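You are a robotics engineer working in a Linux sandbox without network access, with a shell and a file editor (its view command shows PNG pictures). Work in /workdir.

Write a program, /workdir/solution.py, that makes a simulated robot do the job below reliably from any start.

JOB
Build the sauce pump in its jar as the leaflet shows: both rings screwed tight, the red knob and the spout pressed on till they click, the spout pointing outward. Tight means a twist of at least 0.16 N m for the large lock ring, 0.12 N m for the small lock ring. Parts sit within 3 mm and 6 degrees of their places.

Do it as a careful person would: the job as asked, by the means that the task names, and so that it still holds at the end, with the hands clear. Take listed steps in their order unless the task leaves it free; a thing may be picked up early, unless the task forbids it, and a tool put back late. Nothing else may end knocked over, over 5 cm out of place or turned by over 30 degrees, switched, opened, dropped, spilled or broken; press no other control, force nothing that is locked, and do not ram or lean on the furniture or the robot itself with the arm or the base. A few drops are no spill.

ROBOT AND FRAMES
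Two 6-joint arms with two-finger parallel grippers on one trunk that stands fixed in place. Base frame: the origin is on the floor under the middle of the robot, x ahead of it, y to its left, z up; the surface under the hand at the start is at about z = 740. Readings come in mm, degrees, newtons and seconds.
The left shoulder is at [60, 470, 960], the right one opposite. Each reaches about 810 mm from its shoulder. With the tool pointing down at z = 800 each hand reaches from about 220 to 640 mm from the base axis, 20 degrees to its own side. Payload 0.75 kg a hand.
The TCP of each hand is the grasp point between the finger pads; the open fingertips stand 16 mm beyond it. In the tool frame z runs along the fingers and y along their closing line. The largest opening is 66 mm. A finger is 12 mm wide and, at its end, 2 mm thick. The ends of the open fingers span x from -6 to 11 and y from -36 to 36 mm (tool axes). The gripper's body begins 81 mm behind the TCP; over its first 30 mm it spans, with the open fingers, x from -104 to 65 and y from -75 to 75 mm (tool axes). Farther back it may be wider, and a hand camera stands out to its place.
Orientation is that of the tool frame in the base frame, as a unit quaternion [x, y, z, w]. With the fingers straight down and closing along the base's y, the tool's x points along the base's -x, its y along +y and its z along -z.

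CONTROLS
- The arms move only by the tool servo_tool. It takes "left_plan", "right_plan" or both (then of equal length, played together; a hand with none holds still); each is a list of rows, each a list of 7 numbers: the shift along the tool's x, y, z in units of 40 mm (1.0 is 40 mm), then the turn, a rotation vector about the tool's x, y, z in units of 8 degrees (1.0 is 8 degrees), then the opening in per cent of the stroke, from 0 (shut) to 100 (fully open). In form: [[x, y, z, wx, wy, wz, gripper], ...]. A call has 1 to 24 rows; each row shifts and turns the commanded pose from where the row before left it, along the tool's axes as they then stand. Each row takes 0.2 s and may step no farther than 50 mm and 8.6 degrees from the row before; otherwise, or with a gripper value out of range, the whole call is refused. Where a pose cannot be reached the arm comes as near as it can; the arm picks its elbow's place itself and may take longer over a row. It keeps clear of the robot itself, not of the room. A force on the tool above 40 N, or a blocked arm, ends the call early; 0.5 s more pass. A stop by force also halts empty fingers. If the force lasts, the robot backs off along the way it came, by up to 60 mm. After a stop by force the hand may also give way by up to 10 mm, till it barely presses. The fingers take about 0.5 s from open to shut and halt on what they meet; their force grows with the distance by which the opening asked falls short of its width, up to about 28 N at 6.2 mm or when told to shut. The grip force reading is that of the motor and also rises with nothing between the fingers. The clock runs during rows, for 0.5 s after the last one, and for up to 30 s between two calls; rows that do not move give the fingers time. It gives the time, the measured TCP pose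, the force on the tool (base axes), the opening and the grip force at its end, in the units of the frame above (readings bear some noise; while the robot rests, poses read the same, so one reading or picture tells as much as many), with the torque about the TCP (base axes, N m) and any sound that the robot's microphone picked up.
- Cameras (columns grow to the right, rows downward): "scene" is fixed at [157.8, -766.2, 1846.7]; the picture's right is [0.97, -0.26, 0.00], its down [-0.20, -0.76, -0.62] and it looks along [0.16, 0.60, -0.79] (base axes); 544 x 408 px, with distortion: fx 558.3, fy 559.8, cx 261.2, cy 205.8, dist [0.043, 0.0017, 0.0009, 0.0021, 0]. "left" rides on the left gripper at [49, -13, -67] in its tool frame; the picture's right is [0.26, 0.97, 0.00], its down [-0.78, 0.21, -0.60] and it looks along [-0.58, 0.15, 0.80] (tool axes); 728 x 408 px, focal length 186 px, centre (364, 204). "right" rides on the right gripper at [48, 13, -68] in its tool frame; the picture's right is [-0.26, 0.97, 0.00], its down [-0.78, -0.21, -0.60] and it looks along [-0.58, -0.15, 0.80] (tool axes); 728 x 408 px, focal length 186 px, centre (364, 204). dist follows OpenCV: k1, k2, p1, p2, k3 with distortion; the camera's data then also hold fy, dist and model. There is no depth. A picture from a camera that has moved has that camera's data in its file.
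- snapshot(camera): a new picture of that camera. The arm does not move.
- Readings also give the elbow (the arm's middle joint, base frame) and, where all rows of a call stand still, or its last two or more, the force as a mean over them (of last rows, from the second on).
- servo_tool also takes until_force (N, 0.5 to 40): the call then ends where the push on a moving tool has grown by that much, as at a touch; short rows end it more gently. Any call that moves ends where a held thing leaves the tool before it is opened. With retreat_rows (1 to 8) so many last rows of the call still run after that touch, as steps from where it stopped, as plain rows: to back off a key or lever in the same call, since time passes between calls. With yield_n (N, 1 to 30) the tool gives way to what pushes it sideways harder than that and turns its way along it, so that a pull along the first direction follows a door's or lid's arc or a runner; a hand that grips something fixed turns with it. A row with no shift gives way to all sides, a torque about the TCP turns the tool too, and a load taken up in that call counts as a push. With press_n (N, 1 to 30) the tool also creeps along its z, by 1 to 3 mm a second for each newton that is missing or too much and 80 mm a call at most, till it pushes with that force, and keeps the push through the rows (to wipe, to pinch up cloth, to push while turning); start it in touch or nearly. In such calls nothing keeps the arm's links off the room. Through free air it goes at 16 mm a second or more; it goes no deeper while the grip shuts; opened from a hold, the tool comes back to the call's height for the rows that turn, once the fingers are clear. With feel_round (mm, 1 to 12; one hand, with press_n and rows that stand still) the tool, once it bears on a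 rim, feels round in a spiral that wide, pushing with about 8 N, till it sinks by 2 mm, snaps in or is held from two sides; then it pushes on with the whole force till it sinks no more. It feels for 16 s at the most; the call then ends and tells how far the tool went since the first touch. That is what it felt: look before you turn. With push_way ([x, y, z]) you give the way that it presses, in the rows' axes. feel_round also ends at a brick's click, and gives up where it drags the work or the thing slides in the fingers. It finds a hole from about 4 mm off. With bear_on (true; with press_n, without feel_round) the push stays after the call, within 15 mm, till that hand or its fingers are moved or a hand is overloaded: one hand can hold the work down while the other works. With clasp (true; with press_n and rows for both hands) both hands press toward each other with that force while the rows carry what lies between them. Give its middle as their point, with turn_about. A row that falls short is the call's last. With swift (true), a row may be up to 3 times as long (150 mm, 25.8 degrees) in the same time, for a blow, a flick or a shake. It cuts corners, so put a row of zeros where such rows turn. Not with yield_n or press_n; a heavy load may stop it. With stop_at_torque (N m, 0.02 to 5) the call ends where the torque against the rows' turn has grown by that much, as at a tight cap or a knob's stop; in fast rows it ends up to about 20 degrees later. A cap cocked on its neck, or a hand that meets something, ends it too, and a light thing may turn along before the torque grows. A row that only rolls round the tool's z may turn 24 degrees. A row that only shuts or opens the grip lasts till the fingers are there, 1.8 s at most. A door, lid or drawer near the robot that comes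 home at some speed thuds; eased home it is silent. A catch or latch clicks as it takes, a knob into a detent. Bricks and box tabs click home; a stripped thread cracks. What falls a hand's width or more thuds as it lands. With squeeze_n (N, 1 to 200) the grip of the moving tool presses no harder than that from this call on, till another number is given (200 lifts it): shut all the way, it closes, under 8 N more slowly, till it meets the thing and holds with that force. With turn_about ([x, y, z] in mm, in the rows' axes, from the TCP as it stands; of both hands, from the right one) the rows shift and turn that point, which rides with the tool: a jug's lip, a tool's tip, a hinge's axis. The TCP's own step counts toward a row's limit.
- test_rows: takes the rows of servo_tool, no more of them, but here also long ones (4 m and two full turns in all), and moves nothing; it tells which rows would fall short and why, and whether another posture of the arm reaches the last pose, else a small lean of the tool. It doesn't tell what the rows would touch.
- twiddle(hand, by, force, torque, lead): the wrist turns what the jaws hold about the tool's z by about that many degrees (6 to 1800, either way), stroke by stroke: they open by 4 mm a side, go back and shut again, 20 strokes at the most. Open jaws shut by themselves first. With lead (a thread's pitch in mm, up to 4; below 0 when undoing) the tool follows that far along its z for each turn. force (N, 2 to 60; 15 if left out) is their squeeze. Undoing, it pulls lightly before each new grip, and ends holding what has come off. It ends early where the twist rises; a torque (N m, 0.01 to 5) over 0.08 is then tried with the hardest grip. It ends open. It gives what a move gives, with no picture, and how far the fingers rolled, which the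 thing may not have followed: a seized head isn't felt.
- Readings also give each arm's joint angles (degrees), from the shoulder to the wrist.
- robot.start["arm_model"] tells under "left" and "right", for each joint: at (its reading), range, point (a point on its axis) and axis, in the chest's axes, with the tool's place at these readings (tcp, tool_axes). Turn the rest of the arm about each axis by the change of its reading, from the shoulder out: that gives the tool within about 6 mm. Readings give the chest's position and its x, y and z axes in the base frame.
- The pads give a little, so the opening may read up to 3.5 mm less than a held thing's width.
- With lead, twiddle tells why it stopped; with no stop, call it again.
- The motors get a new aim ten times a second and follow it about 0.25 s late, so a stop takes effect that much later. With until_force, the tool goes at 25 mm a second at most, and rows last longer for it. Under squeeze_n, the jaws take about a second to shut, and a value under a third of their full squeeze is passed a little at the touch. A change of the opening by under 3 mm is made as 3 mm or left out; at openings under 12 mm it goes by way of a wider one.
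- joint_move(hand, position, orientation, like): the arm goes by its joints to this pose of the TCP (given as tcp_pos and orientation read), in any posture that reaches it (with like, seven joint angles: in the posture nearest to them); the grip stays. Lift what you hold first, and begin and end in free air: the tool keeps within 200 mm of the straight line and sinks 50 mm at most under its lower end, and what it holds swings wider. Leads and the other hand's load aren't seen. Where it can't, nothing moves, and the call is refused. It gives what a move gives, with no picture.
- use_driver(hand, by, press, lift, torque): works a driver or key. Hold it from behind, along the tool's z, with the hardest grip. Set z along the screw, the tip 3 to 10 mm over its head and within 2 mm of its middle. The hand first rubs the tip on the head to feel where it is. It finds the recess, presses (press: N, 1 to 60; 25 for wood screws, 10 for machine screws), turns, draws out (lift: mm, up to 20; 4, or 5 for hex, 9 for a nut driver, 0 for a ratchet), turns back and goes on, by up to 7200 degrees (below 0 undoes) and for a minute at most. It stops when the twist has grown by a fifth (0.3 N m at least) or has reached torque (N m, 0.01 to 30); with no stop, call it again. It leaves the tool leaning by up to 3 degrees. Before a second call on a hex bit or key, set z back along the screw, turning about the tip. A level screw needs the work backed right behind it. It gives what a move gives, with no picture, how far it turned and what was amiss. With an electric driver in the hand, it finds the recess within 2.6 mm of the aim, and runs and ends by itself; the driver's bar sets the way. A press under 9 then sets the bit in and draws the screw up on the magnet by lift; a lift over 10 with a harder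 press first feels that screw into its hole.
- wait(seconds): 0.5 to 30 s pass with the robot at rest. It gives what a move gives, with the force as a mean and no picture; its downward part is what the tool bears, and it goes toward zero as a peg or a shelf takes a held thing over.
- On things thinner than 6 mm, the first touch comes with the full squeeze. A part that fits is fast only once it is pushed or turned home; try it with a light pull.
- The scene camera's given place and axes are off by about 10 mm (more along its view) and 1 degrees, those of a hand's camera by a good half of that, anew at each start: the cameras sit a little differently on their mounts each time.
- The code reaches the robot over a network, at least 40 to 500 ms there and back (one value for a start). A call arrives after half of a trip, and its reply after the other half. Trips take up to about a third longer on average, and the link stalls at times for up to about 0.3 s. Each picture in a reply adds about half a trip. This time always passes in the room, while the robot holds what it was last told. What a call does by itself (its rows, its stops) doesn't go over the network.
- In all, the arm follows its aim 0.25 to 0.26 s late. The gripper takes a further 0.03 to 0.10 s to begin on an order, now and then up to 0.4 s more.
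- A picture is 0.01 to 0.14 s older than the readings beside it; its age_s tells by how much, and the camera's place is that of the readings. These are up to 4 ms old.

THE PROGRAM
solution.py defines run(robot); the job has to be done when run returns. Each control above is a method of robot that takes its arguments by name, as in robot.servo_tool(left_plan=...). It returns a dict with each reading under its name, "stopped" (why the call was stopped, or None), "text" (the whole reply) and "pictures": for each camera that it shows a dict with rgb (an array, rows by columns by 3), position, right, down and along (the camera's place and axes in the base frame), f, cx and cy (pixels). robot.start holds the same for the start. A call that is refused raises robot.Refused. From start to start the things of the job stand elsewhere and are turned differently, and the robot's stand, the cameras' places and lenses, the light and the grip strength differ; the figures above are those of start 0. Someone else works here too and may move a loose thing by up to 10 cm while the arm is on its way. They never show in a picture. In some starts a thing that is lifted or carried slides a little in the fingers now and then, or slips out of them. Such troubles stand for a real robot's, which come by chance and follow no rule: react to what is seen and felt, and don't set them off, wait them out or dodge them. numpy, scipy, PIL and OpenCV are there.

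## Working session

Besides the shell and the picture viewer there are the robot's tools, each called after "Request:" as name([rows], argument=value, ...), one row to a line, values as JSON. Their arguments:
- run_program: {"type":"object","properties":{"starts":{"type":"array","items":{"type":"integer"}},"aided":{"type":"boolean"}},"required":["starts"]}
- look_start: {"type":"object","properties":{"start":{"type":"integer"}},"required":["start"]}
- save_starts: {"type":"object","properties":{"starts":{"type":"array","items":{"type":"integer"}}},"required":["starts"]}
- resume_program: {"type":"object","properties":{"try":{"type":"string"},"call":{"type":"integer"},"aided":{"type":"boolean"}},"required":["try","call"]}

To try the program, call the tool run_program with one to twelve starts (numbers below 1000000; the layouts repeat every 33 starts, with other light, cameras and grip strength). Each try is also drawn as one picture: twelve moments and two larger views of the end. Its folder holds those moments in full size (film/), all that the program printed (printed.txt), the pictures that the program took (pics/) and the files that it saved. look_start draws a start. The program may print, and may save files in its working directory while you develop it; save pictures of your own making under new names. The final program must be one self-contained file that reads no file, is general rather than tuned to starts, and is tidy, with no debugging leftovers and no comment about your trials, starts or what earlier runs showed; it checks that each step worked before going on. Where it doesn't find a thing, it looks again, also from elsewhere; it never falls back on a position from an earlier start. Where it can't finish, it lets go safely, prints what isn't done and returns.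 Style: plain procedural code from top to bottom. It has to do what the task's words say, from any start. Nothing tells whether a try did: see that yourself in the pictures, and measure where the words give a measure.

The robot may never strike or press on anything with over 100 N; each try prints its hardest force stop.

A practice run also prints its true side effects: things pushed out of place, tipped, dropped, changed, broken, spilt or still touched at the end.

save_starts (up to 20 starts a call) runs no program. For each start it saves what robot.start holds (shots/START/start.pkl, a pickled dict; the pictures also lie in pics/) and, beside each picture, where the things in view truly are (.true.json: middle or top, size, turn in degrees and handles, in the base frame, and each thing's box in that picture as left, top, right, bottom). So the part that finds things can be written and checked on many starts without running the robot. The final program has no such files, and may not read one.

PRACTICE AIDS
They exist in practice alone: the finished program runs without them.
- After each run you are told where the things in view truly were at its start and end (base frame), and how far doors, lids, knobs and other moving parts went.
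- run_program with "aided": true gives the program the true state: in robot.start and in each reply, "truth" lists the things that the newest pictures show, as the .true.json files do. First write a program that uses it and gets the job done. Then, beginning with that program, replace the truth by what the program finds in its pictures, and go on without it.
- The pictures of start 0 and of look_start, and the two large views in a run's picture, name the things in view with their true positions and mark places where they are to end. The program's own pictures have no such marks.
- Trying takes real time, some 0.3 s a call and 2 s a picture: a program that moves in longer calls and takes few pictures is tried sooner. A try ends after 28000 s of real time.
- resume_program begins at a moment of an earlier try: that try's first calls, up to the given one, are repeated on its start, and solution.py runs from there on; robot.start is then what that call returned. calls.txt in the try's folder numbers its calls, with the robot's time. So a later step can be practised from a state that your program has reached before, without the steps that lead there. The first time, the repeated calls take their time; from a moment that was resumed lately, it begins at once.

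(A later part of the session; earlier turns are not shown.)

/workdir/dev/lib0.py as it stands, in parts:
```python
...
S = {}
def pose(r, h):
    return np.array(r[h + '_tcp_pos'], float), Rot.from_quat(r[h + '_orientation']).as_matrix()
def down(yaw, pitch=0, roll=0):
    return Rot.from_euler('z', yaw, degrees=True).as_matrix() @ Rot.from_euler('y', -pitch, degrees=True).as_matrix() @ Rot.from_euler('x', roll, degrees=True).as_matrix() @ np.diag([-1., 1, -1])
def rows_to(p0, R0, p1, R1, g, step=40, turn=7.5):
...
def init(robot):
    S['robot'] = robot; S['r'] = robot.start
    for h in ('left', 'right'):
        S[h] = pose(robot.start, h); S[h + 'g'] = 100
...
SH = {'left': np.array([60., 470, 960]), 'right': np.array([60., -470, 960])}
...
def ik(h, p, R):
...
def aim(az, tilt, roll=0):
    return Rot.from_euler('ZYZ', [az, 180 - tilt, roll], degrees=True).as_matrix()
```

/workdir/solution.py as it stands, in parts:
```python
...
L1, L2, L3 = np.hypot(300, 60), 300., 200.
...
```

View /workdir/tmp/a.png

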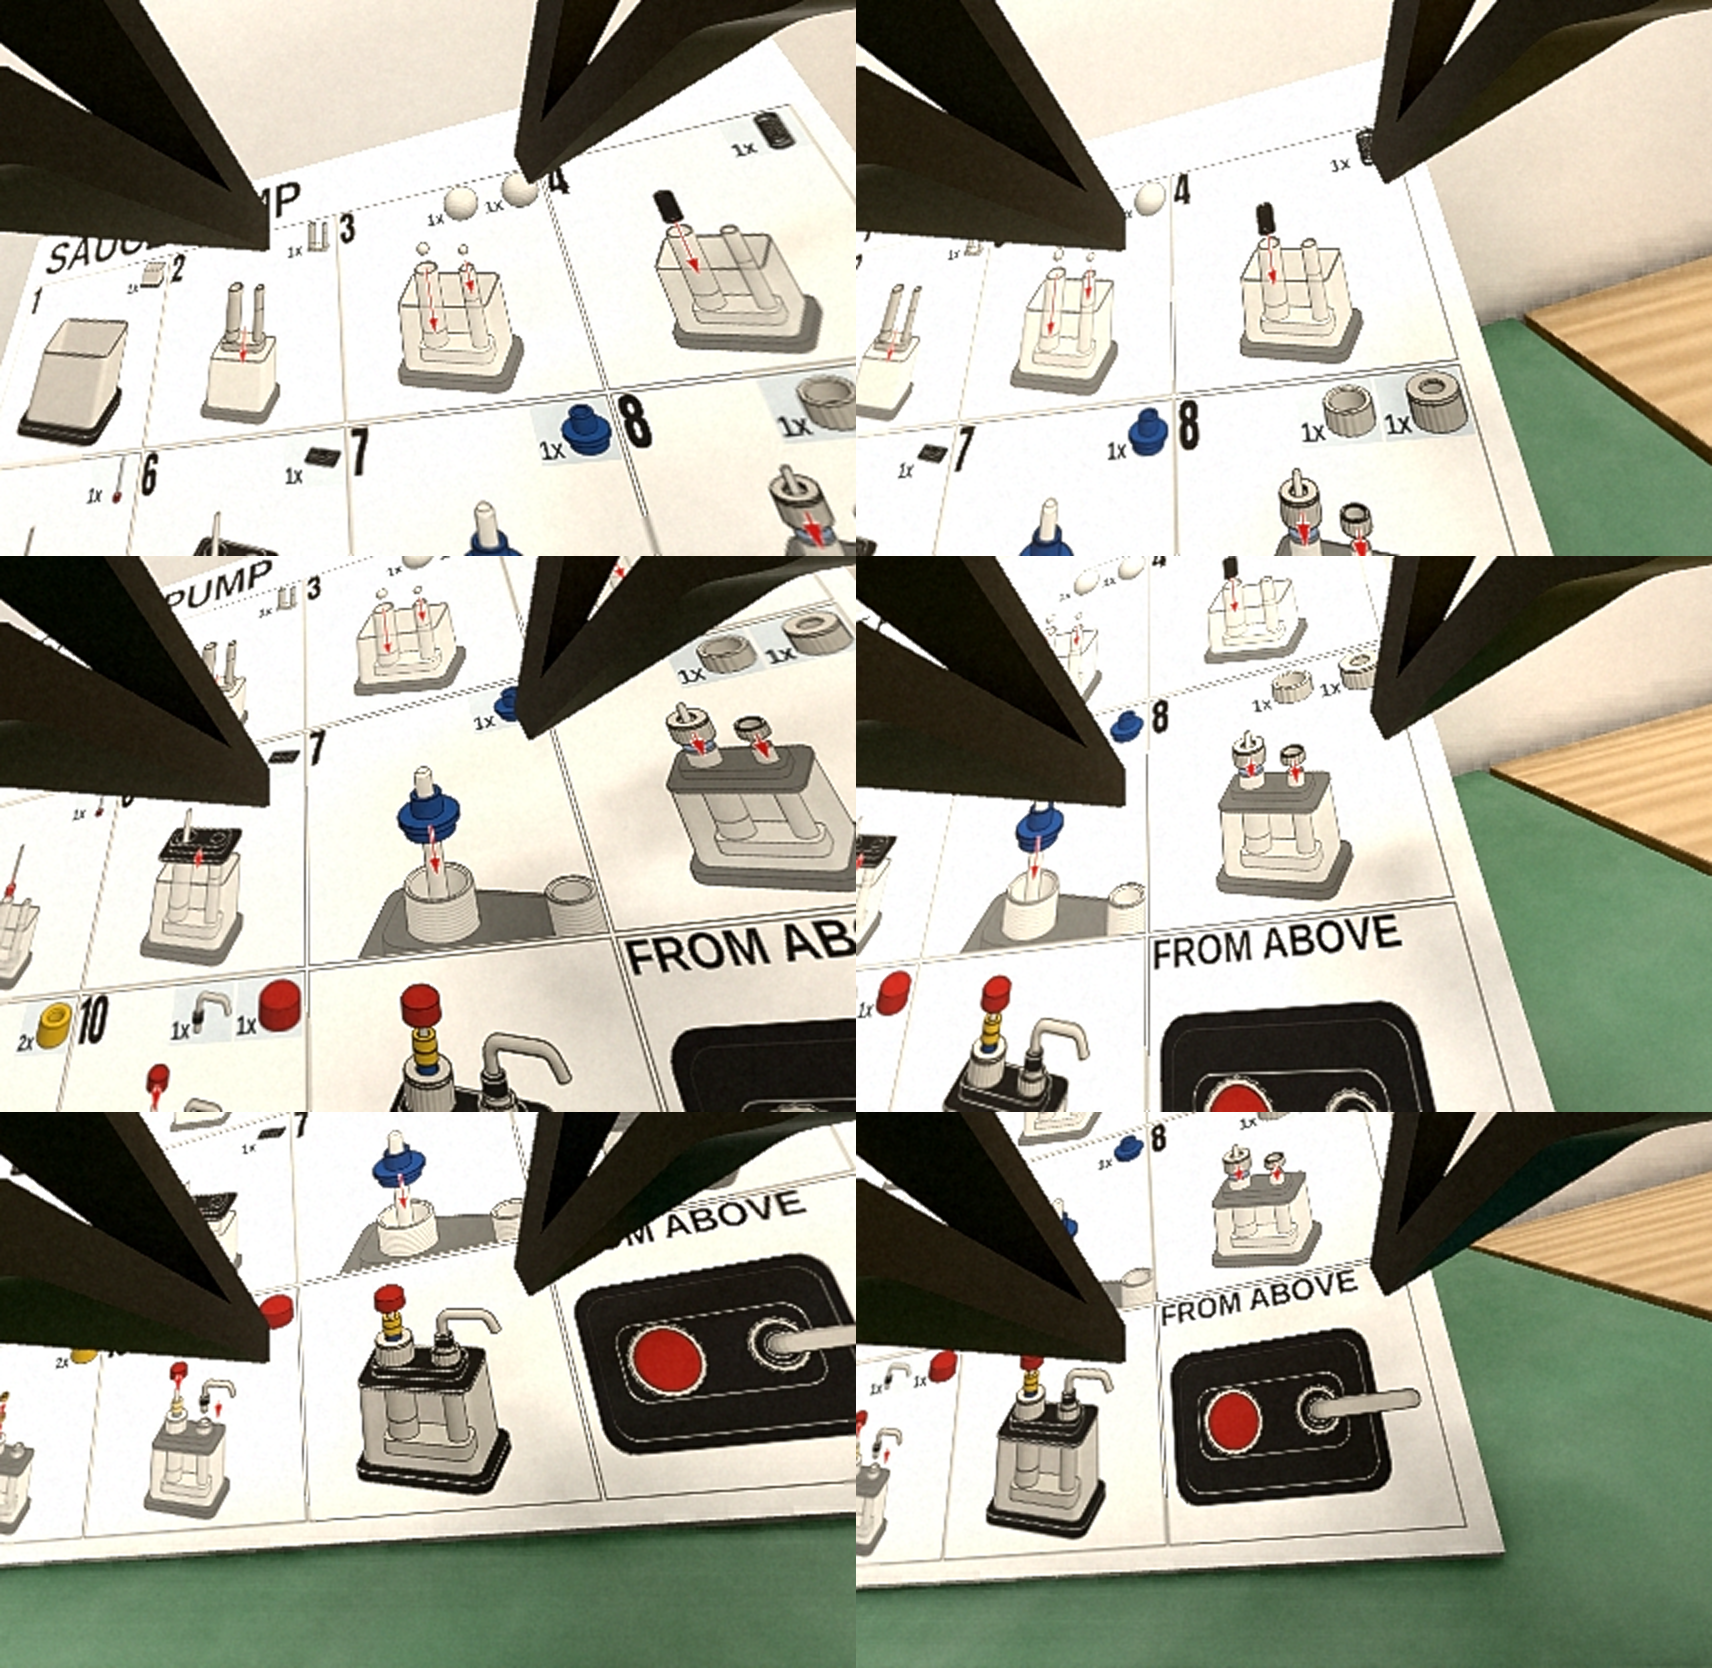

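View /workdir/tmp/b.png

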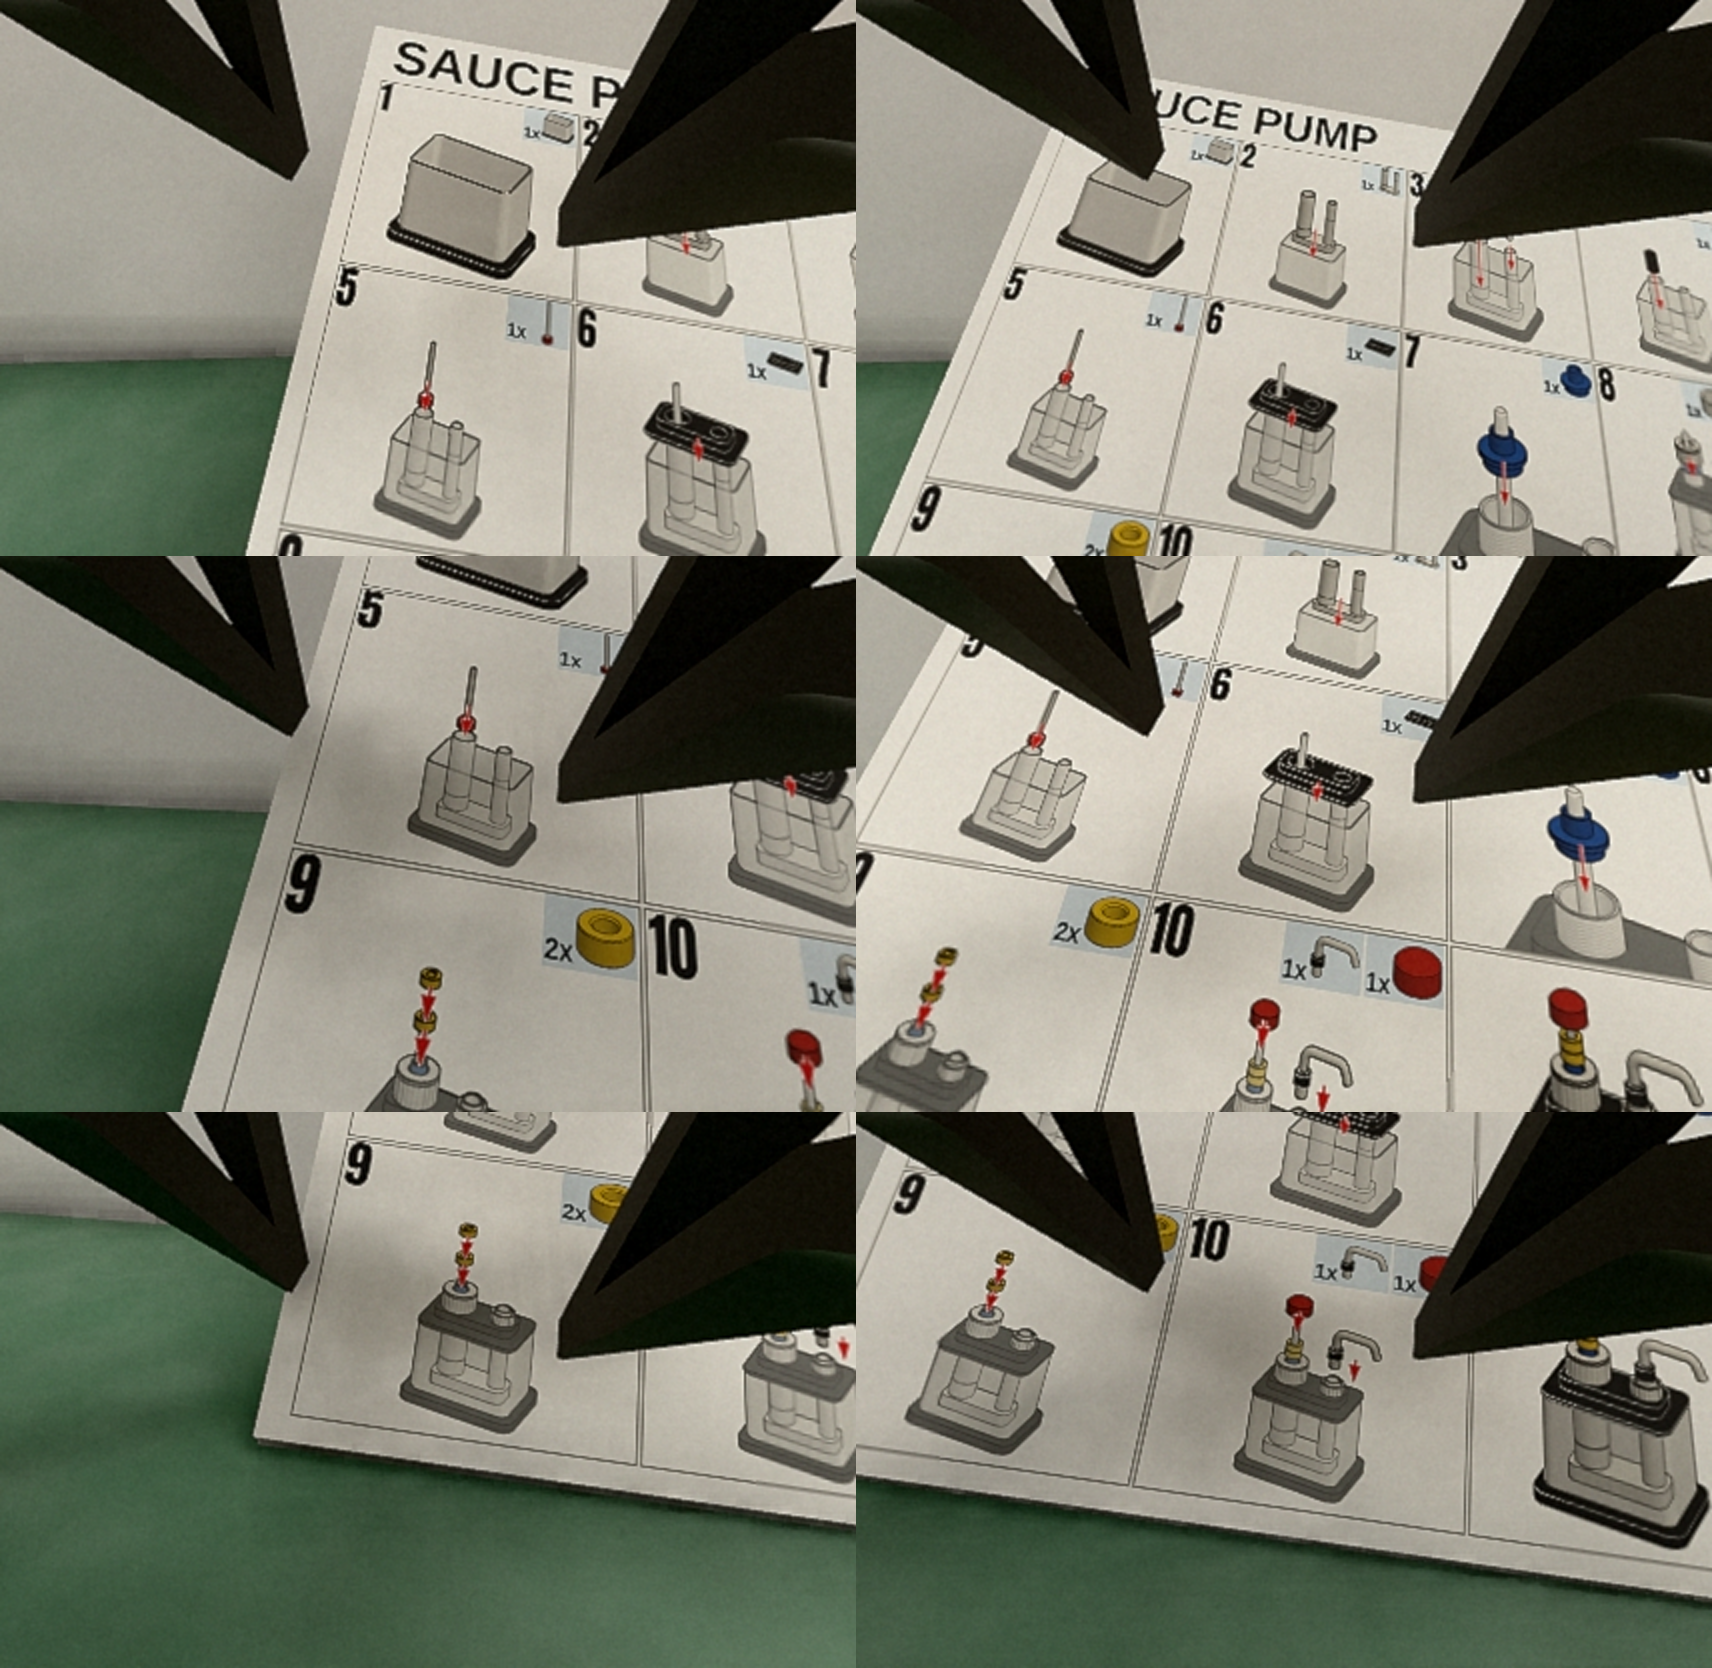

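```bash
cd /workdir
cat > dev/layouts.py <<'EOF'
import json, numpy as np
def layout(s):
    seen={}
    for c in ['scene','left','right']:
        for th in json.load(open(f'/workdir/shots/{s%33}/pics/000_{c}.true.json'))['things']:
            seen[(th['name'],tuple(th['centre']))]=th
    out={}
    for k,th in seen.items():
        n=k[0]
        if n in out: n+=' 2'
        out[n]=th
    return out
EOF
cat > tmp/t.py <<'EOF'
import sys; sys.path.insert(0,'dev')
from layouts import *
N=['pump jar','pump body','large valve ball','small valve ball','pump spring','piston rod','pump lid','guide bush','large lock ring','small lock ring','portion collar','portion collar 2','plunger knob','pump spout']
print('   '+' '.join(f'{n[-7:]:>8}' for n in N))
for s in range(33):
    L=layout(s); row=[]
    for n in N:
        c=np.array(L[n]['centre']); dl=np.hypot(c[0]-60,c[1]-470); dr=np.hypot(c[0]-60,c[1]+470)
        row.append(f"{'L' if dl<dr else 'R'}{min(dl,dr):3.0f}{'*' if max(dl,dr)<700 else ' '}")
    print(f'{s:2d} '+' '.join(f'{r:>8}' for r in row), [ (n,L[n]['centre'][2],L[n]['tilt']) for n in ('small valve ball','pump spout') if L[n]['centre'][2]>751])
EOF
python3 tmp/t.py
```

```text
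    ump jar  mp body  ve ball  ve ball   spring  ton rod  ump lid  de bush  ck ring  ck ring   collar  ollar 2  er knob  p spout
 0    L486*    L542     R604*    R500*    L499     L439     L366     L289     R597     R458*    R434*    R306     R643     R663* []
 1    L604     L462     L494*    L442*    L475     L408     L359     L551     R456     L510*    L569     R593*    R445     R503* []
 2    R409     L623     R427*    R566*    L451     L398     L502     L469*    L655     R695     L445     R509     L553*    R570  []
 3    L639*    L517     R580     L500*    L567     L429     L329     L291     R421     R496*    R543*    L504*    R330     L502* [('small valve ball', 758.0, 16)]
 4    R567*    L583     R522     R568     L368     L483     L449*    R452     R686     R624     L593     R483*    R405     L668  []
 5    R619*    L635     R653     R337     R708     L484     L428*    L557     R439     R476*    R477     R545*    R470*    R693  []
 6    R644*    L588     R627     R484*    L526     L507     L413     R423*    R494     R365     L550     R525*    R404     R637  []
 7    R642*    L562     R393     R553*    L508     L383     L500     L336     R453*    R685     L538*    L429*    R378*    R640  []
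 8    L569*    L272     L472     R400     L511     L449     L380     L453*    R469*    R465*    L597     R363*    R401     R657  []
 9    L676     L558     L571     L590*    L334     L505     L444     R508*    R492*    L533*    R434     L570     R658     R651  []
10    R596*    L600     L516*    R523     L593     L489     L475     R702     R388     R498     R449     L341     L462*    R616  []
11    R573*    L652     R678     R615     L482     L503     L475*    L422     R358     R665     R415*    R459*    L515*    R478  [('pump spout', 758.0, 36)]
12    L673*    L610     R409*    R501     L409     L373     L493     R459*    R449     L525*    L475*    L329     R553*    R625  []
13    R603*    L531     R694     R494     L561*    L426     L453     L367     R455     R368     L670     L494*    L500*    R500  []
14    R634*    L541     R533*    R421*    L357     L487     L465*    L582     R436     R653     R425*    R498     R420     R687  []
15    R624*    L638     R491*    R421     L541     L480     L360     L649     R367     R675     R486*    R470     L533*    R606  []
16    R560*    L488*    R614     R582     L346     L415     L522*    L420     R447     R633     R495*    R685     L601     R322  []
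17    L547     L520     L487*    R595*    L531     L438     L255     L346*    R492*    R449     R562*    R515*    R357     R626  [('small valve ball', 767.0, 0)]
18    L663*    L612     L455*    R463     L364     L505     L492     L593     R409     L562*    L467*    R530*    R466*    R540  []
19    R547     L437*    R600     R421*    L526     L601     L654     R590*    R314     R645     R719     R501*    R407     R377  []
20    L657*    L585     R624     R419     L535     L516     L372     L453*    R681     R461     R456*    L500*    R392     R512* []
21    R546     L713     R591     R380     L621     L564     L486     L688     L644*    R397     R370     L599*    R445     R721  []
22    R589     L622*    R361     R473*    R553*    L559     L494*    R416*    R469*    R546     R324     L315     R412     R513  []
23    L637     L488     R661     L512*    L342     L428     L425     L591     R622     R470*    L309     R572*    L479*    R501  []
24    L610*    L639     R640     R508*    L595     L485     L436     L519     L719     R697     R474*    R480     R331     R611  []
25    R627*    L349     R490*    R505*    R696     L505     L520     L416*    R718     R319     R681     L493*    R410*    R473  []
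26    R570*    L486     R424     R545     L608     L338     L443     R460*    R526*    R308     R434*    R391*    L656*    R357  []
27    R606     L615     R503     R575     L496     L646     L569     L460     R463     R440*    R660     R491*    R522*    R398  []
28    R577     L658     R654     R348     R508*    L444     L426*    L582     R396     R349     R458*    R465     L615     R628  []
29    R621     L638     R348     R452*    L558     L487     L420*    R487     R440     R381     R537*    R404     L563*    R327  []
30    R630*    R516*    L601*    R347     L399     L453     L480*    L423*    R410*    R555     L294     L350     R318     R433  []
31    R688     L689     R498     R474     L694     L540     L553     R509     R404     R455*    R527*    R558*    R573     R483  []
32    R563*    L635     R441     R436     L581*    L555     L410*    R610     R689     R371     L680*    R668     R286     R439  []
```

```bash
cd /workdir; cat > dev/lib1.py <<'EOF'
exec(open('/workdir/dev/lib0.py').read())
LOG = []
def log(*a):
    with open('log.txt', 'a') as f: print(*a, file=f)
def keep(r, tag=''):
    d = {k: v for k, v in r.items()}
    d['tag'] = tag; d['cmd'] = {h: S[h] for h in ('left', 'right')}
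    with open('rec.pkl', 'ab') as f: pickle.dump(d, f)
    S['r'] = r
    for t in r.get('truth') or []: S.setdefault('T', {}).setdefault(t['name'], t)
    return r
def snap(cam, tag=''):
    return keep(S['robot'].snapshot(camera=cam), tag)
def go(h, p, R, g=None, step=40, tag='', **kw):
    if g is not None: S[h + 'g'] = g
    p = np.array(p, float)
    q = ik(h, p, R)
    if q is None or q[0][1] > 69.5 or abs(q[0][6]) > 173:
        log('unreachable', h, p, q); return None
    rows = rows_to(*S[h], p, R, S[h + 'g'], step)
    S[h] = (p, R)
    for i in range(0, len(rows), 24):
        r = S['robot'].servo_tool(**{h + '_plan': rows[i:i + 24]}, **kw)
        if r['stopped']:
            S[h] = pose(r, h); break
    keep(r, tag)
    q, Q = pose(r, h)
    extra = [l for l in r['text'].split('\n') if not l.startswith(('left_', 'right_', 'clock', 'chest', 'left joints', 'right joints'))]
    log(tag, h, 'cmd', p, 'err', q - p, Rot.from_matrix(Q @ R.T).as_rotvec(degrees=True), 'F', r[h + '_wrist_force'], 'w', r[h + '_grip_width'], r['stopped'], r['clock'], extra)
    return r
def azim(h, p):
    return np.degrees(np.arctan2(p[1] - SH[h][1], p[0] - SH[h][0]))
EOF
cat > dev/e2.py <<'EOF'
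exec(open('/workdir/dev/lib1.py').read())
def run(robot):
    init(robot); keep(robot.start, 'start')
    T = S['T']
    go('left', [300, 400, 1050], down(0))
    for h, names in (('right', ['large valve ball', 'pump spout', 'small lock ring', 'portion collar', 'guide bush', 'large lock ring', 'pump jar']), ('left', ['pump lid', 'piston rod', 'pump body', 'pump spring'])):
        for n in names:
            c = np.array(T[n]['centre']); top = T[n]['foot_top_z'][1]; az = azim(h, c)
            views = [(0, 0, 25), (0, 90, 25), (0, -90, 25), (25, 0, 25)]
            if n in ('guide bush', 'large lock ring'): views = [(0, 0, 25), (0, -45, 25), (25, 0, 25)]
            if n == 'pump spring': views = [(25, 0, 25), (40, 0, 25)]
            if n == 'pump jar': views = [(0, 0, 25), (0, 90, 25), (0, -90, 25), (0, 160, 25), (25, 0, 25)]
            p, R = S[h]
            go(h, [p[0], p[1], 920], R)
            for k, (tilt, roll, dz) in enumerate(views):
                R = aim(az, tilt, roll)
                p = np.array([c[0], c[1], top + dz])
                if n != 'pump jar': p[:2] += R[:2, 0] * 5
                if k == 0: go(h, [p[0], p[1], max(920, p[2])], R)
                if go(h, p, R, tag=n): snap(h, n)
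            if n == 'pump lid':
                go(h, p + [0, 0, 60], aim(az, 0, 0)); snap(h, n)
        p, R = S[h]
        go(h, [p[0], p[1], 950], R)
        go(h, [330, 400 if h == 'left' else -400, 1000], down(0))
    go('left', [400, 80, 1000], aim(-90, 45, 0))
    go('right', [400, -120, 900], aim(0, 0, 0))
    snap('left', 'grip'); snap('scene')
    go('right', [400, -120, 900], aim(90, 0, 0))
    snap('left', 'grip')
EOF
cp dev/e2.py solution.py
```

```text
(no output)
```

Request:
run_program(starts=[26], aided=true)

```text
start 26: the program ran to its end; ended at 212 s after 115 calls; force stops 0; side effects: none; picture: runs/006_start26/film.png
truly, at the start (base frame, mm): pump jar middle [429.0, -35.0, 796.0], turned -88.0 degrees; pump body middle [531.0, 350.0, 806.0], turned 176.0 degrees; large valve ball middle [423.0, -250.0, 749.0], turned -121.0 degrees; small valve ball middle [587.0, -332.0, 747.0], turned 11.0 degrees; pump spring middle [636.0, 275.0, 762.0], turned -116.0 degrees; piston rod middle [294.0, 226.0, 798.0], turned 113.0 degrees; pump lid middle [394.0, 179.0, 751.0], turned -75.0 degrees; guide bush middle [317.0, -88.0, 751.0], turned 3.0 degrees; portion collar middle [359.0, -155.0, 745.0], turned 158.0 degrees; portion collar middle [303.0, -164.0, 745.0], turned -92.0 degrees; large lock ring middle [322.0, -14.0, 754.0], turned 107.0 degrees; small lock ring middle [318.0, -301.0, 747.0], turned 91.0 degrees; plunger knob middle [527.0, 9.0, 751.0], turned -99.0 degrees; pump spout middle [326.0, -232.0, 751.0], turned -7.0 degrees; drying block middle [505.0, -220.0, 750.0], turned -90.0 degrees; sauce pump leaflet middle [720.0, -40.0, 873.0], turned -104.0 degrees
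truly, at the end (base frame, mm): pump jar middle [433.0, -37.0, 796.0], turned -84.0 degrees; pump body middle [525.0, 352.0, 806.0], turned 176.0 degrees; large valve ball middle [423.0, -250.0, 749.0], turned -121.0 degrees; small valve ball middle [587.0, -332.0, 747.0], turned 11.0 degrees; pump spring middle [636.0, 275.0, 762.0], turned -116.0 degrees; piston rod middle [294.0, 226.0, 798.0], turned 113.0 degrees; pump lid middle [455.0, 140.0, 751.0], turned -71.0 degrees; guide bush middle [317.0, -88.0, 751.0], turned 3.0 degrees; portion collar middle [359.0, -155.0, 745.0], turned 158.0 degrees; portion collar middle [303.0, -164.0, 745.0], turned -92.0 degrees; large lock ring middle [322.0, -14.0, 754.0], turned 107.0 degrees; small lock ring middle [318.0, -301.0, 747.0], turned 91.0 degrees; plunger knob middle [527.0, 9.0, 751.0], turned -99.0 degrees; pump spout middle [326.0, -232.0, 751.0], turned -7.0 degrees; drying block middle [505.0, -220.0, 750.0], turned -90.0 degrees; sauce pump leaflet middle [720.0, -40.0, 873.0], turned -104.0 degrees
```

```bash
cd /workdir; d=$(ls -d runs/* | tail -1); ls $d; cut -c1-170 $d/log.txt | grep -v '^ ' | head -50
```

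```text
calls.txt
film
film.png
log.txt
pics
printed.txt
rec.pkl
solution.py
large valve ball right cmd [ 418.72 -252.59  784.  ] err [6.28 2.99 7.1 ] [ 0.44 -0.71 -0.  ] F [1.0, 0.5, 1.1] w 65.9 None 7.8 []
large valve ball right cmd [ 420.41 -245.72  784.  ] err [ 0.59 -1.58  1.3 ] [-0.17 -0.3  -0.04] F [-3.8, -2.1, 0.7] w 65.9 None 11.7 []
large valve ball right cmd [ 425.59 -254.28  784.  ] err [-0.09  1.28  1.3 ] [-0.07 -0.36 -0.04] F [-2.3, -0.6, 1.0] w 65.9 None 18.1 []
large valve ball right cmd [ 419.12 -252.35  784.  ] err [ 1.48 -0.65 -4.4 ] [-0.17  0.37  0.14] F [3.9, 1.1, -2.0] w 65.9 None 22.3 []
pump spout right cmd [ 322.27 -235.33  793.  ] err [4.83 0.33 4.7 ] [ 0.14 -0.68  0.12] F [0.5, 0.0, 1.5] w 65.9 None 28.1 []
pump spout right cmd [ 322.67 -228.27  793.  ] err [ 1.93 -3.93  1.4 ] [-0.13 -0.57  0.28] F [-2.6, -1.8, 1.8] w 65.9 None 32.3 []
pump spout right cmd [ 329.33 -235.73  793.  ] err [ 1.37 -1.27  0.8 ] [-0.34 -0.48 -0.34] F [-2.1, -1.7, 0.3] w 65.9 None 38.6 []
pump spout right cmd [ 322.62 -235.02  793.  ] err [ 3.88 -2.28 -3.2 ] [-0.09  0.4  -0.42] F [2.9, 1.7, -1.8] w 65.9 None 42.8 []
small lock ring right cmd [ 313.82 -303.74  780.  ] err [3.58 1.84 7.2 ] [ 0.23 -0.77  0.38] F [0.4, 0.3, 1.5] w 65.9 None 48.5 []
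small lock ring right cmd [ 315.26 -296.82  780.  ] err [ 2.34 -1.98  1.5 ] [ 0.08 -0.57  0.31] F [-2.3, -2.5, 0.4] w 65.9 None 52.5 []
small lock ring right cmd [ 320.74 -305.18  780.  ] err [ 1.56 -0.32  1.3 ] [-0.12 -0.46  0.16] F [-1.9, -1.0, 0.2] w 65.9 None 58.8 []
unreachable right [ 314.21 -303.48  780.  ] (array([  33.23,   11.03,    0.  ,  148.87,  180.  ,    4.9 , -180.  ]), np.float64(219.37184647681175))
portion collar right cmd [ 355.56 -158.63  776.  ] err [5.04 1.73 3.3 ] [ 0.36 -0.84  0.18] F [0.4, 0.1, 0.9] w 65.9 None 66.0 []
portion collar right cmd [ 355.37 -151.56  776.  ] err [-10.87   7.96   0.9 ] [-0.3  -0.13  4.1 ] F [-8.0, -1.7, 2.7] w 65.5 None 70.1 []
portion collar right cmd [ 362.63 -158.44  776.  ] err [ 16.37 -17.96   0.3 ] [-0.72 -0.58 -5.16] F [2.2, -8.1, 3.1] w 65.9 None 76.5 []
portion collar right cmd [ 355.88 -158.29  776.  ] err [ 3.42 -2.31 -6.4 ] [-0.71  0.07 -0.07] F [2.2, 2.8, -2.6] w 65.9 None 80.9 []
guide bush right cmd [314.21 -92.15 788.  ] err [ 2.19 -0.45  3.1 ] [ 0.03 -1.02  0.39] F [0.4, 1.0, 1.2] w 65.9 None 86.6 []
guide bush right cmd [317.96 -92.91 788.  ] err [ 0.04 -2.69 -0.3 ] [-0.42 -0.69 -0.03] F [-3.3, -4.6, 1.4] w 65.9 None 89.6 []
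guide bush right cmd [314.47 -91.76 788.  ] err [ 3.43 -4.04 -9.3 ] [-1.2   0.01  0.16] F [3.0, 2.6, -3.2] w 65.9 None 92.4 []
large lock ring right cmd [319.51 -18.34 793.  ] err [3.49 1.04 4.  ] [-0.15 -0.88  0.39] F [-0.5, 1.0, 1.7] w 65.9 None 98.6 []
large lock ring right cmd [323.3  -18.83 793.  ] err [2.5  0.13 0.6 ] [-0.19 -1.01 -0.17] F [0.4, 1.5, 1.1] w 65.9 None 101.4 []
large lock ring right cmd [319.74 -17.93 793.  ] err [  1.66  -4.37 -12.3 ] [-1.78  0.05  0.32] F [2.7, 3.6, -2.5] w 65.9 None 104.5 []
pump jar right cmd [429. -35. 877.] err [ 2.5 -2.8  5.7] [-0.07 -0.66  0.11] F [1.5, 2.2, 0.9] w 65.9 None 109.8 []
pump jar right cmd [429. -35. 877.] err [ 1.3 -2.7 -1.7] [-0.59 -0.27  0.43] F [-1.7, -1.6, -0.3] w 65.9 None 113.7 []
pump jar right cmd [429. -35. 877.] err [ 0.5 -3.  -5. ] [-0.76 -0.09  0.07] F [0.1, 0.8, -0.8] w 65.9 None 120.1 []
pump jar right cmd [429. -35. 877.] err [-0.1 -2.3 -5.8] [ -0.95  -0.66 -24.51] F [-2.2, -5.1, -2.1] w 65.9 None 124.2 ['right hand out of reach, approached as far as the
pump jar right cmd [429. -35. 877.] err [-0.1 -2.1 -5.6] [-26.64 -26.56 171.76] F [-2.1, -1.8, -0.7] w 65.9 None 126.0 ['right hand out of reach, approached as far as the
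pump lid left cmd [390.23 182.28 787.  ] err [ 0.37 -3.38  5.  ] [-0.66 -0.12  0.21] F [0.3, 0.0, 1.5] w 65.9 None 135.3 []
pump lid left cmd [397.28 182.77 787.  ] err [-1.68 -0.47  3.4 ] [-0.26  0.01  0.09] F [-0.6, 1.6, 1.1] w 65.9 None 139.4 []
pump lid left cmd [390.72 175.23 787.  ] err [-0.42  0.27  2.2 ] [-0.3   0.11  0.09] F [-1.3, 2.0, 0.0] w 65.9 None 145.7 []
pump lid left cmd [390.58 181.98 787.  ] err [-2.18 -0.78 -5.9 ] [0.47 0.67 0.1 ] F [2.5, -3.0, -2.4] w 65.9 None 150.0 []
piston rod left cmd [290.54 229.61 880.  ] err [ 1.06 -4.81  9.2 ] [-0.45 -0.18  0.15] F [-1.2, -0.6, 1.7] w 65.9 None 157.1 []
piston rod left cmd [297.61 229.46 880.  ] err [-1.31  0.44  2.1 ] [-0.47 -0.06  0.5 ] F [-1.1, 2.1, 0.2] w 65.9 None 161.0 []
piston rod left cmd [290.39 222.54 880.  ] err [0.21 1.66 1.2 ] [-0.19  0.17  0.14] F [-0.8, 0.4, 0.5] w 65.9 None 167.3 []
piston rod left cmd [290.86 229.27 880.  ] err [-1.06 -0.97 -1.3 ] [0.28 0.31 0.41] F [2.0, -2.8, -1.4] w 65.9 None 171.4 []
pump body left cmd [526.15 351.23 897.  ] err [-1.45 -0.43  3.6 ] [-1.15  0.03  0.04] F [-0.1, -0.3, 1.2] w 65.9 None 176.6 []
pump body left cmd [532.23 354.85 897.  ] err [-3.23 -1.55 -1.  ] [-0.85  0.35  0.4 ] F [-4.5, 1.2, -0.2] w 65.9 None 180.5 []
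pump body left cmd [529.77 345.15 897.  ] err [-1.27  0.45 -1.3 ] [-0.85  0.35  0.07] F [1.2, 0.2, 0.9] w 65.9 None 186.9 []
pump body left cmd [526.61 351.12 897.  ] err [ -2.91  -1.72 -10.3 ] [-0.63  1.35  0.34] F [4.5, -0.9, -0.4] w 65.9 None 191.1 []
pump spring left cmd [631.71 276.45 810.  ] err [ 1.69 -1.65  1.7 ] [-0.74  0.2   0.38] F [0.3, -0.2, 1.6] w 65.9 None 196.1 []
pump spring left cmd [632.37 276.23 810.  ] err [ -3.27  -0.13 -13.3 ] [-0.02  1.45  0.24] F [5.0, -2.1, -2.5] w 65.9 None 198.3 []
```

```bash
cd /workdir; cat > dev/rec.py <<'EOF'
import pickle, glob, numpy as np, cv2
def load(run):
    d = glob.glob(f'/workdir/runs/{run:03d}_*')[0]
    out = []
    with open(d + '/rec.pkl', 'rb') as f:
        while True:
            try: out.append(pickle.load(f))
            except EOFError: break
    return out
def pics(recs):
    return [(r['tag'], c, p, r) for r in recs for c, p in r['pictures'].items()]
def montage(ims, cols, path, scale=1, labels=None):
    ims = [cv2.resize(i, None, fx=scale, fy=scale, interpolation=cv2.INTER_CUBIC) if scale != 1 else i.copy() for i in ims]
    h = max(i.shape[0] for i in ims); w = max(i.shape[1] for i in ims)
    W = np.zeros((h * -(-len(ims) // cols), w * cols, 3), np.uint8)
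    for k, i in enumerate(ims):
        i = np.ascontiguousarray(i)
        if labels: cv2.putText(i, str(labels[k]), (3, 14), 0, 0.5, (255, 255, 0), 1)
        W[k // cols * h:k // cols * h + i.shape[0], k % cols * w:k % cols * w + i.shape[1]] = i
    cv2.imwrite(path, W[..., ::-1])
EOF
cat > tmp/t.py <<'EOF'
import sys; sys.path.insert(0,'dev')
from rec import *
P=pics(load(6))
print([(i,p[0][-6:],p[1][0]) for i,p in enumerate(P)])
sel=[i for i,p in enumerate(P) if p[0] in('large valve ball','pump spout','small lock ring','portion collar','guide bush','large lock ring')]
montage([P[i][2]['rgb'][30:200,264:464][::-1,::-1] for i in sel],6,'tmp/a.png',1.6,sel)
sel=[i for i,p in enumerate(P) if p[0] in('pump jar',)][:4]
montage([P[i][2]['rgb'][::-1,::-1] for i in sel],2,'tmp/b.png',1.2,sel)
EOF
python3 tmp/t.py
```

```text
[(0, 'start', 's'), (1, 'start', 'r'), (2, 'start', 'l'), (3, 'e ball', 'r'), (4, 'e ball', 'r'), (5, 'e ball', 'r'), (6, 'e ball', 'r'), (7, ' spout', 'r'), (8, ' spout', 'r'), (9, ' spout', 'r'), (10, ' spout', 'r'), (11, 'k ring', 'r'), (12, 'k ring', 'r'), (13, 'k ring', 'r'), (14, 'collar', 'r'), (15, 'collar', 'r'), (16, 'collar', 'r'), (17, 'collar', 'r'), (18, 'e bush', 'r'), (19, 'e bush', 'r'), (20, 'e bush', 'r'), (21, 'k ring', 'r'), (22, 'k ring', 'r'), (23, 'k ring', 'r'), (24, 'mp jar', 'r'), (25, 'mp jar', 'r'), (26, 'mp jar', 'r'), (27, 'mp jar', 'r'), (28, 'mp jar', 'r'), (29, 'mp lid', 'l'), (30, 'mp lid', 'l'), (31, 'mp lid', 'l'), (32, 'mp lid', 'l'), (33, 'mp lid', 'l'), (34, 'on rod', 'l'), (35, 'on rod', 'l'), (36, 'on rod', 'l'), (37, 'on rod', 'l'), (38, 'p body', 'l'), (39, 'p body', 'l'), (40, 'p body', 'l'), (41, 'p body', 'l'), (42, 'spring', 'l'), (43, 'spring', 'l'), (44, 'grip', 'l'), (45, '', 's'), (46, 'grip', 'l')]
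```

View /workdir/tmp/a.png

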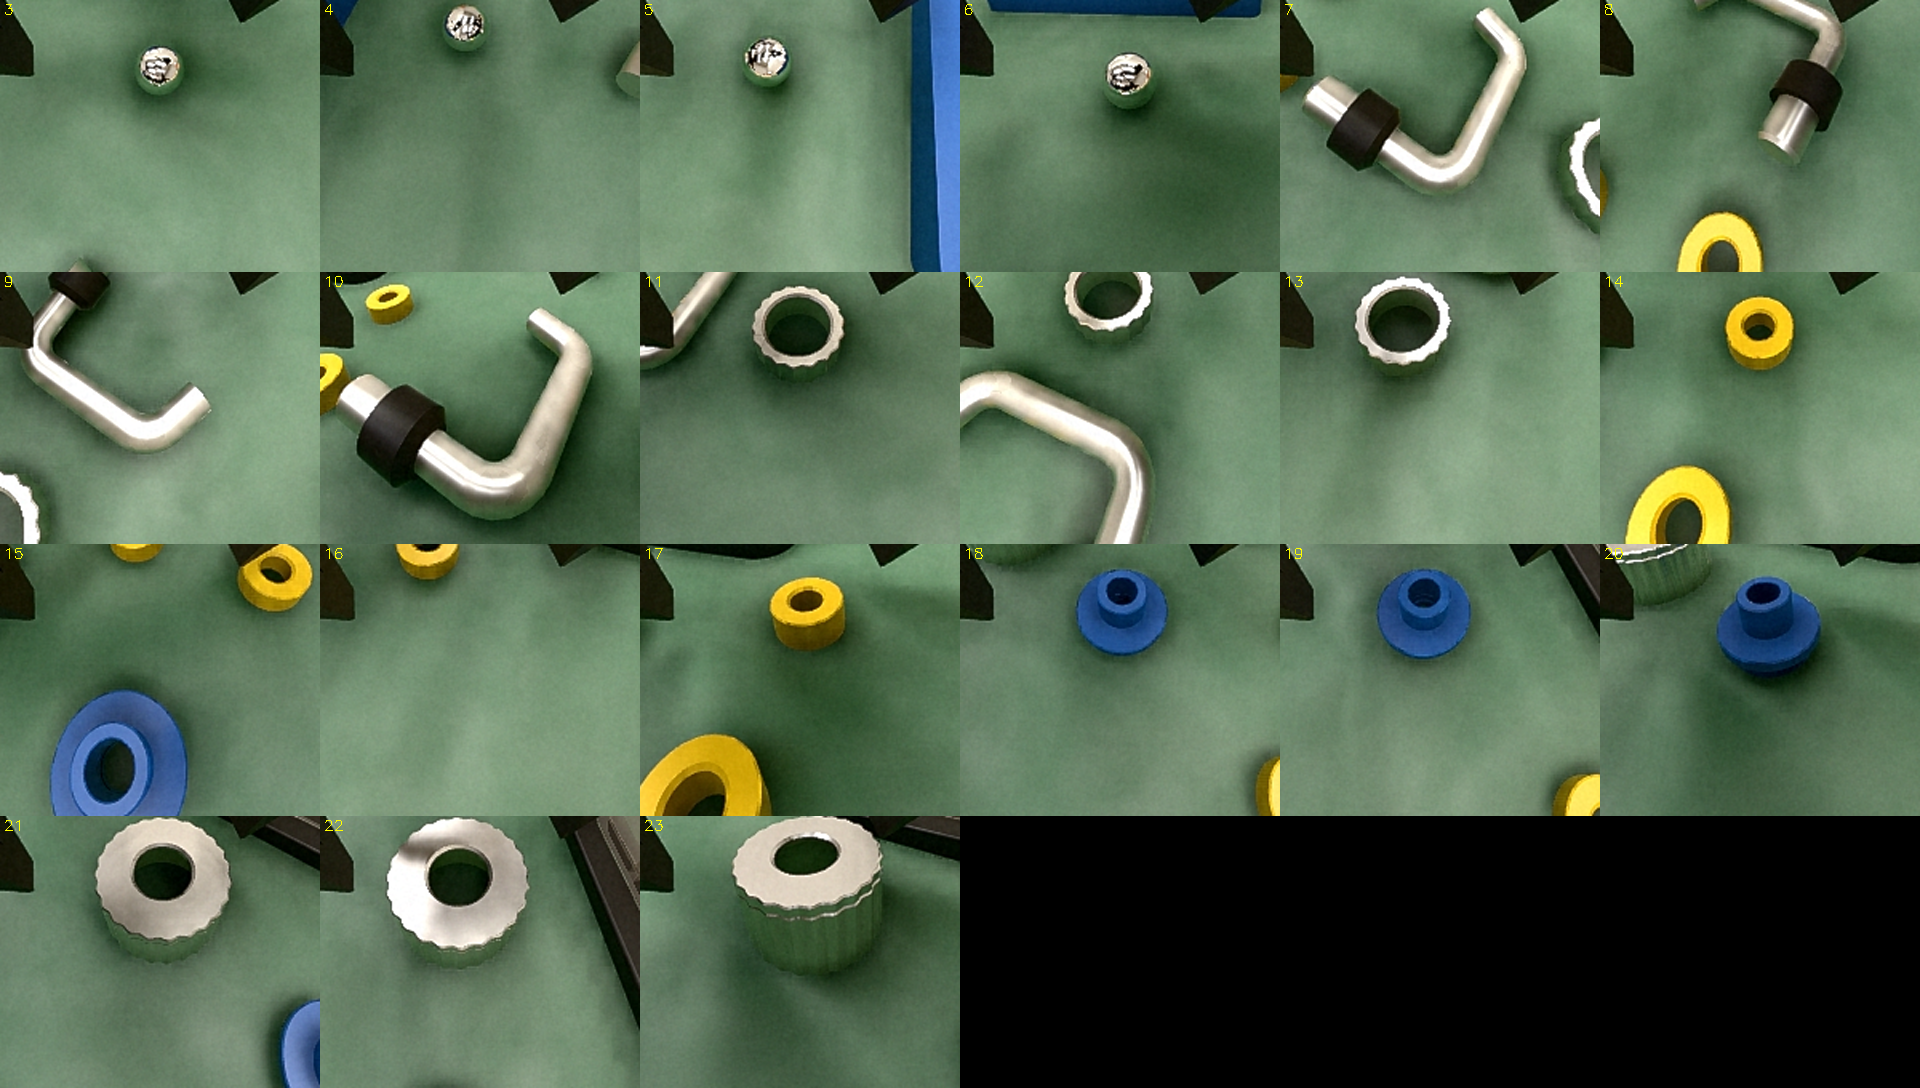

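View /workdir/tmp/b.png

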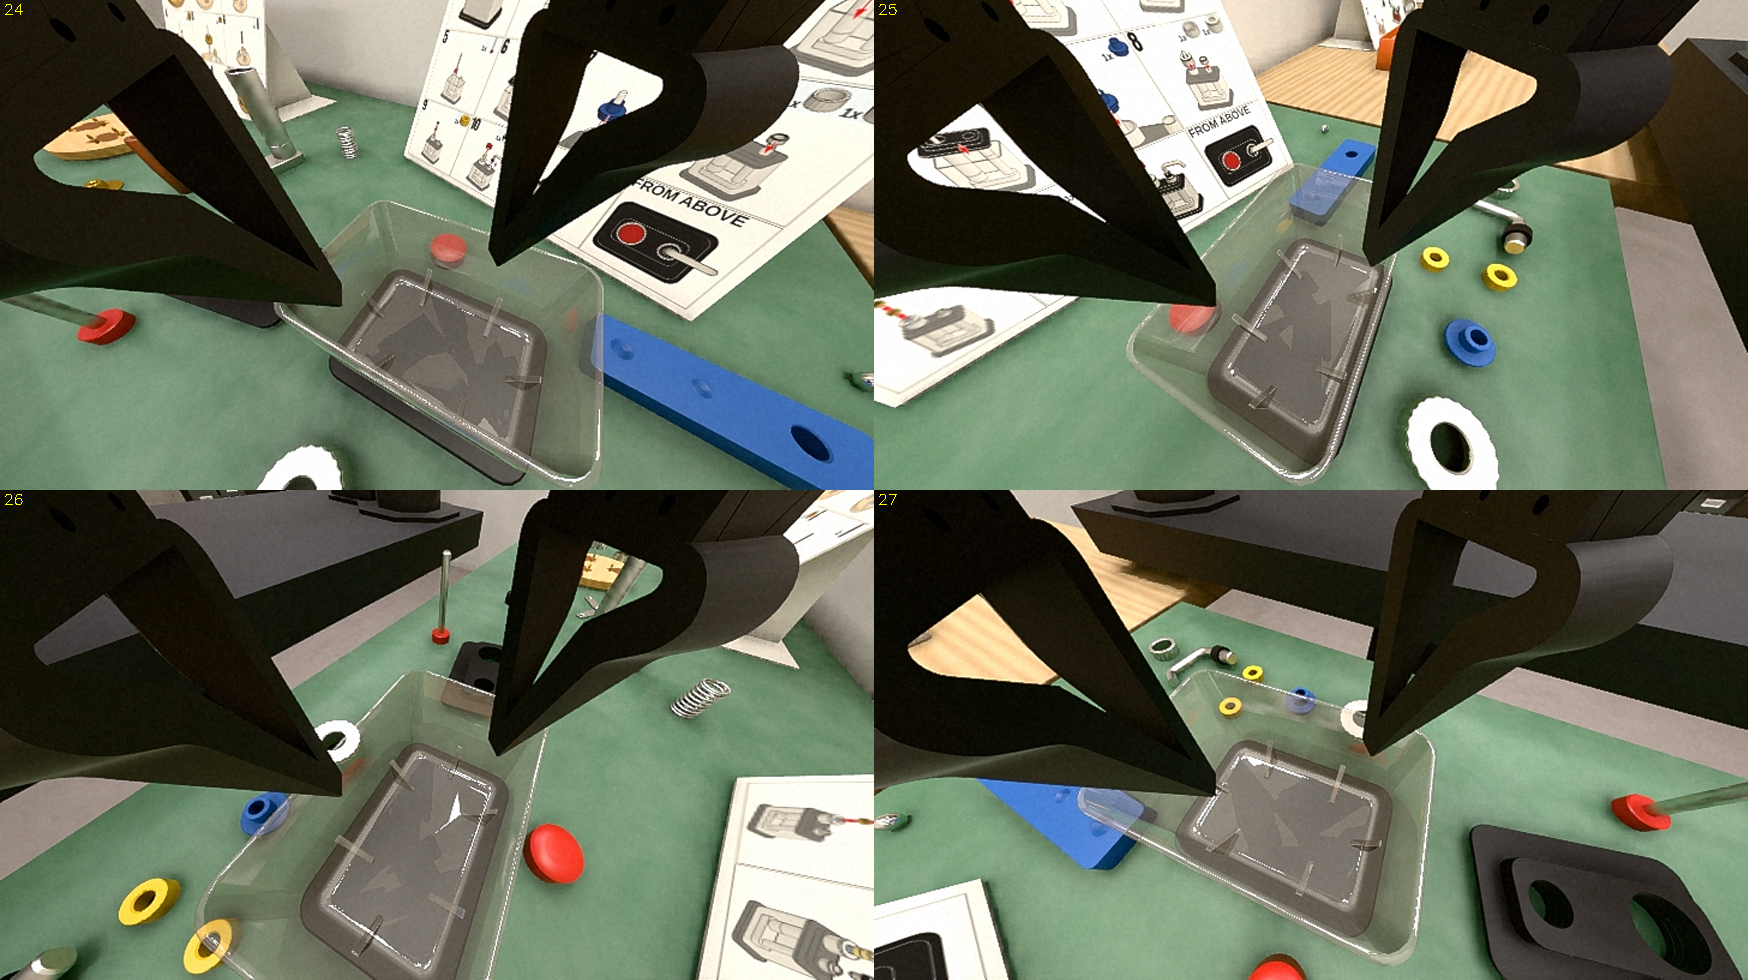

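```bash
cd /workdir; cat > tmp/t.py <<'EOF'
import sys; sys.path.insert(0,'dev')
from rec import *
P=pics(load(6))
sel=[29,31,32,34,37,38,39,41,43]
g=lambda i:(255*(i/255.)**0.7).astype(np.uint8)
montage([g(P[i][2]['rgb'][0:260,200:530][::-1,::-1]) for i in sel],3,'tmp/a.png',1.8,sel)
montage([g(P[i][2]['rgb'][::-1,::-1]) for i in (44,46)]+[g(P[45][2]['rgb'])],2,'tmp/b.png',1.2)
EOF
python3 tmp/t.py
```

```text
(no output)
```

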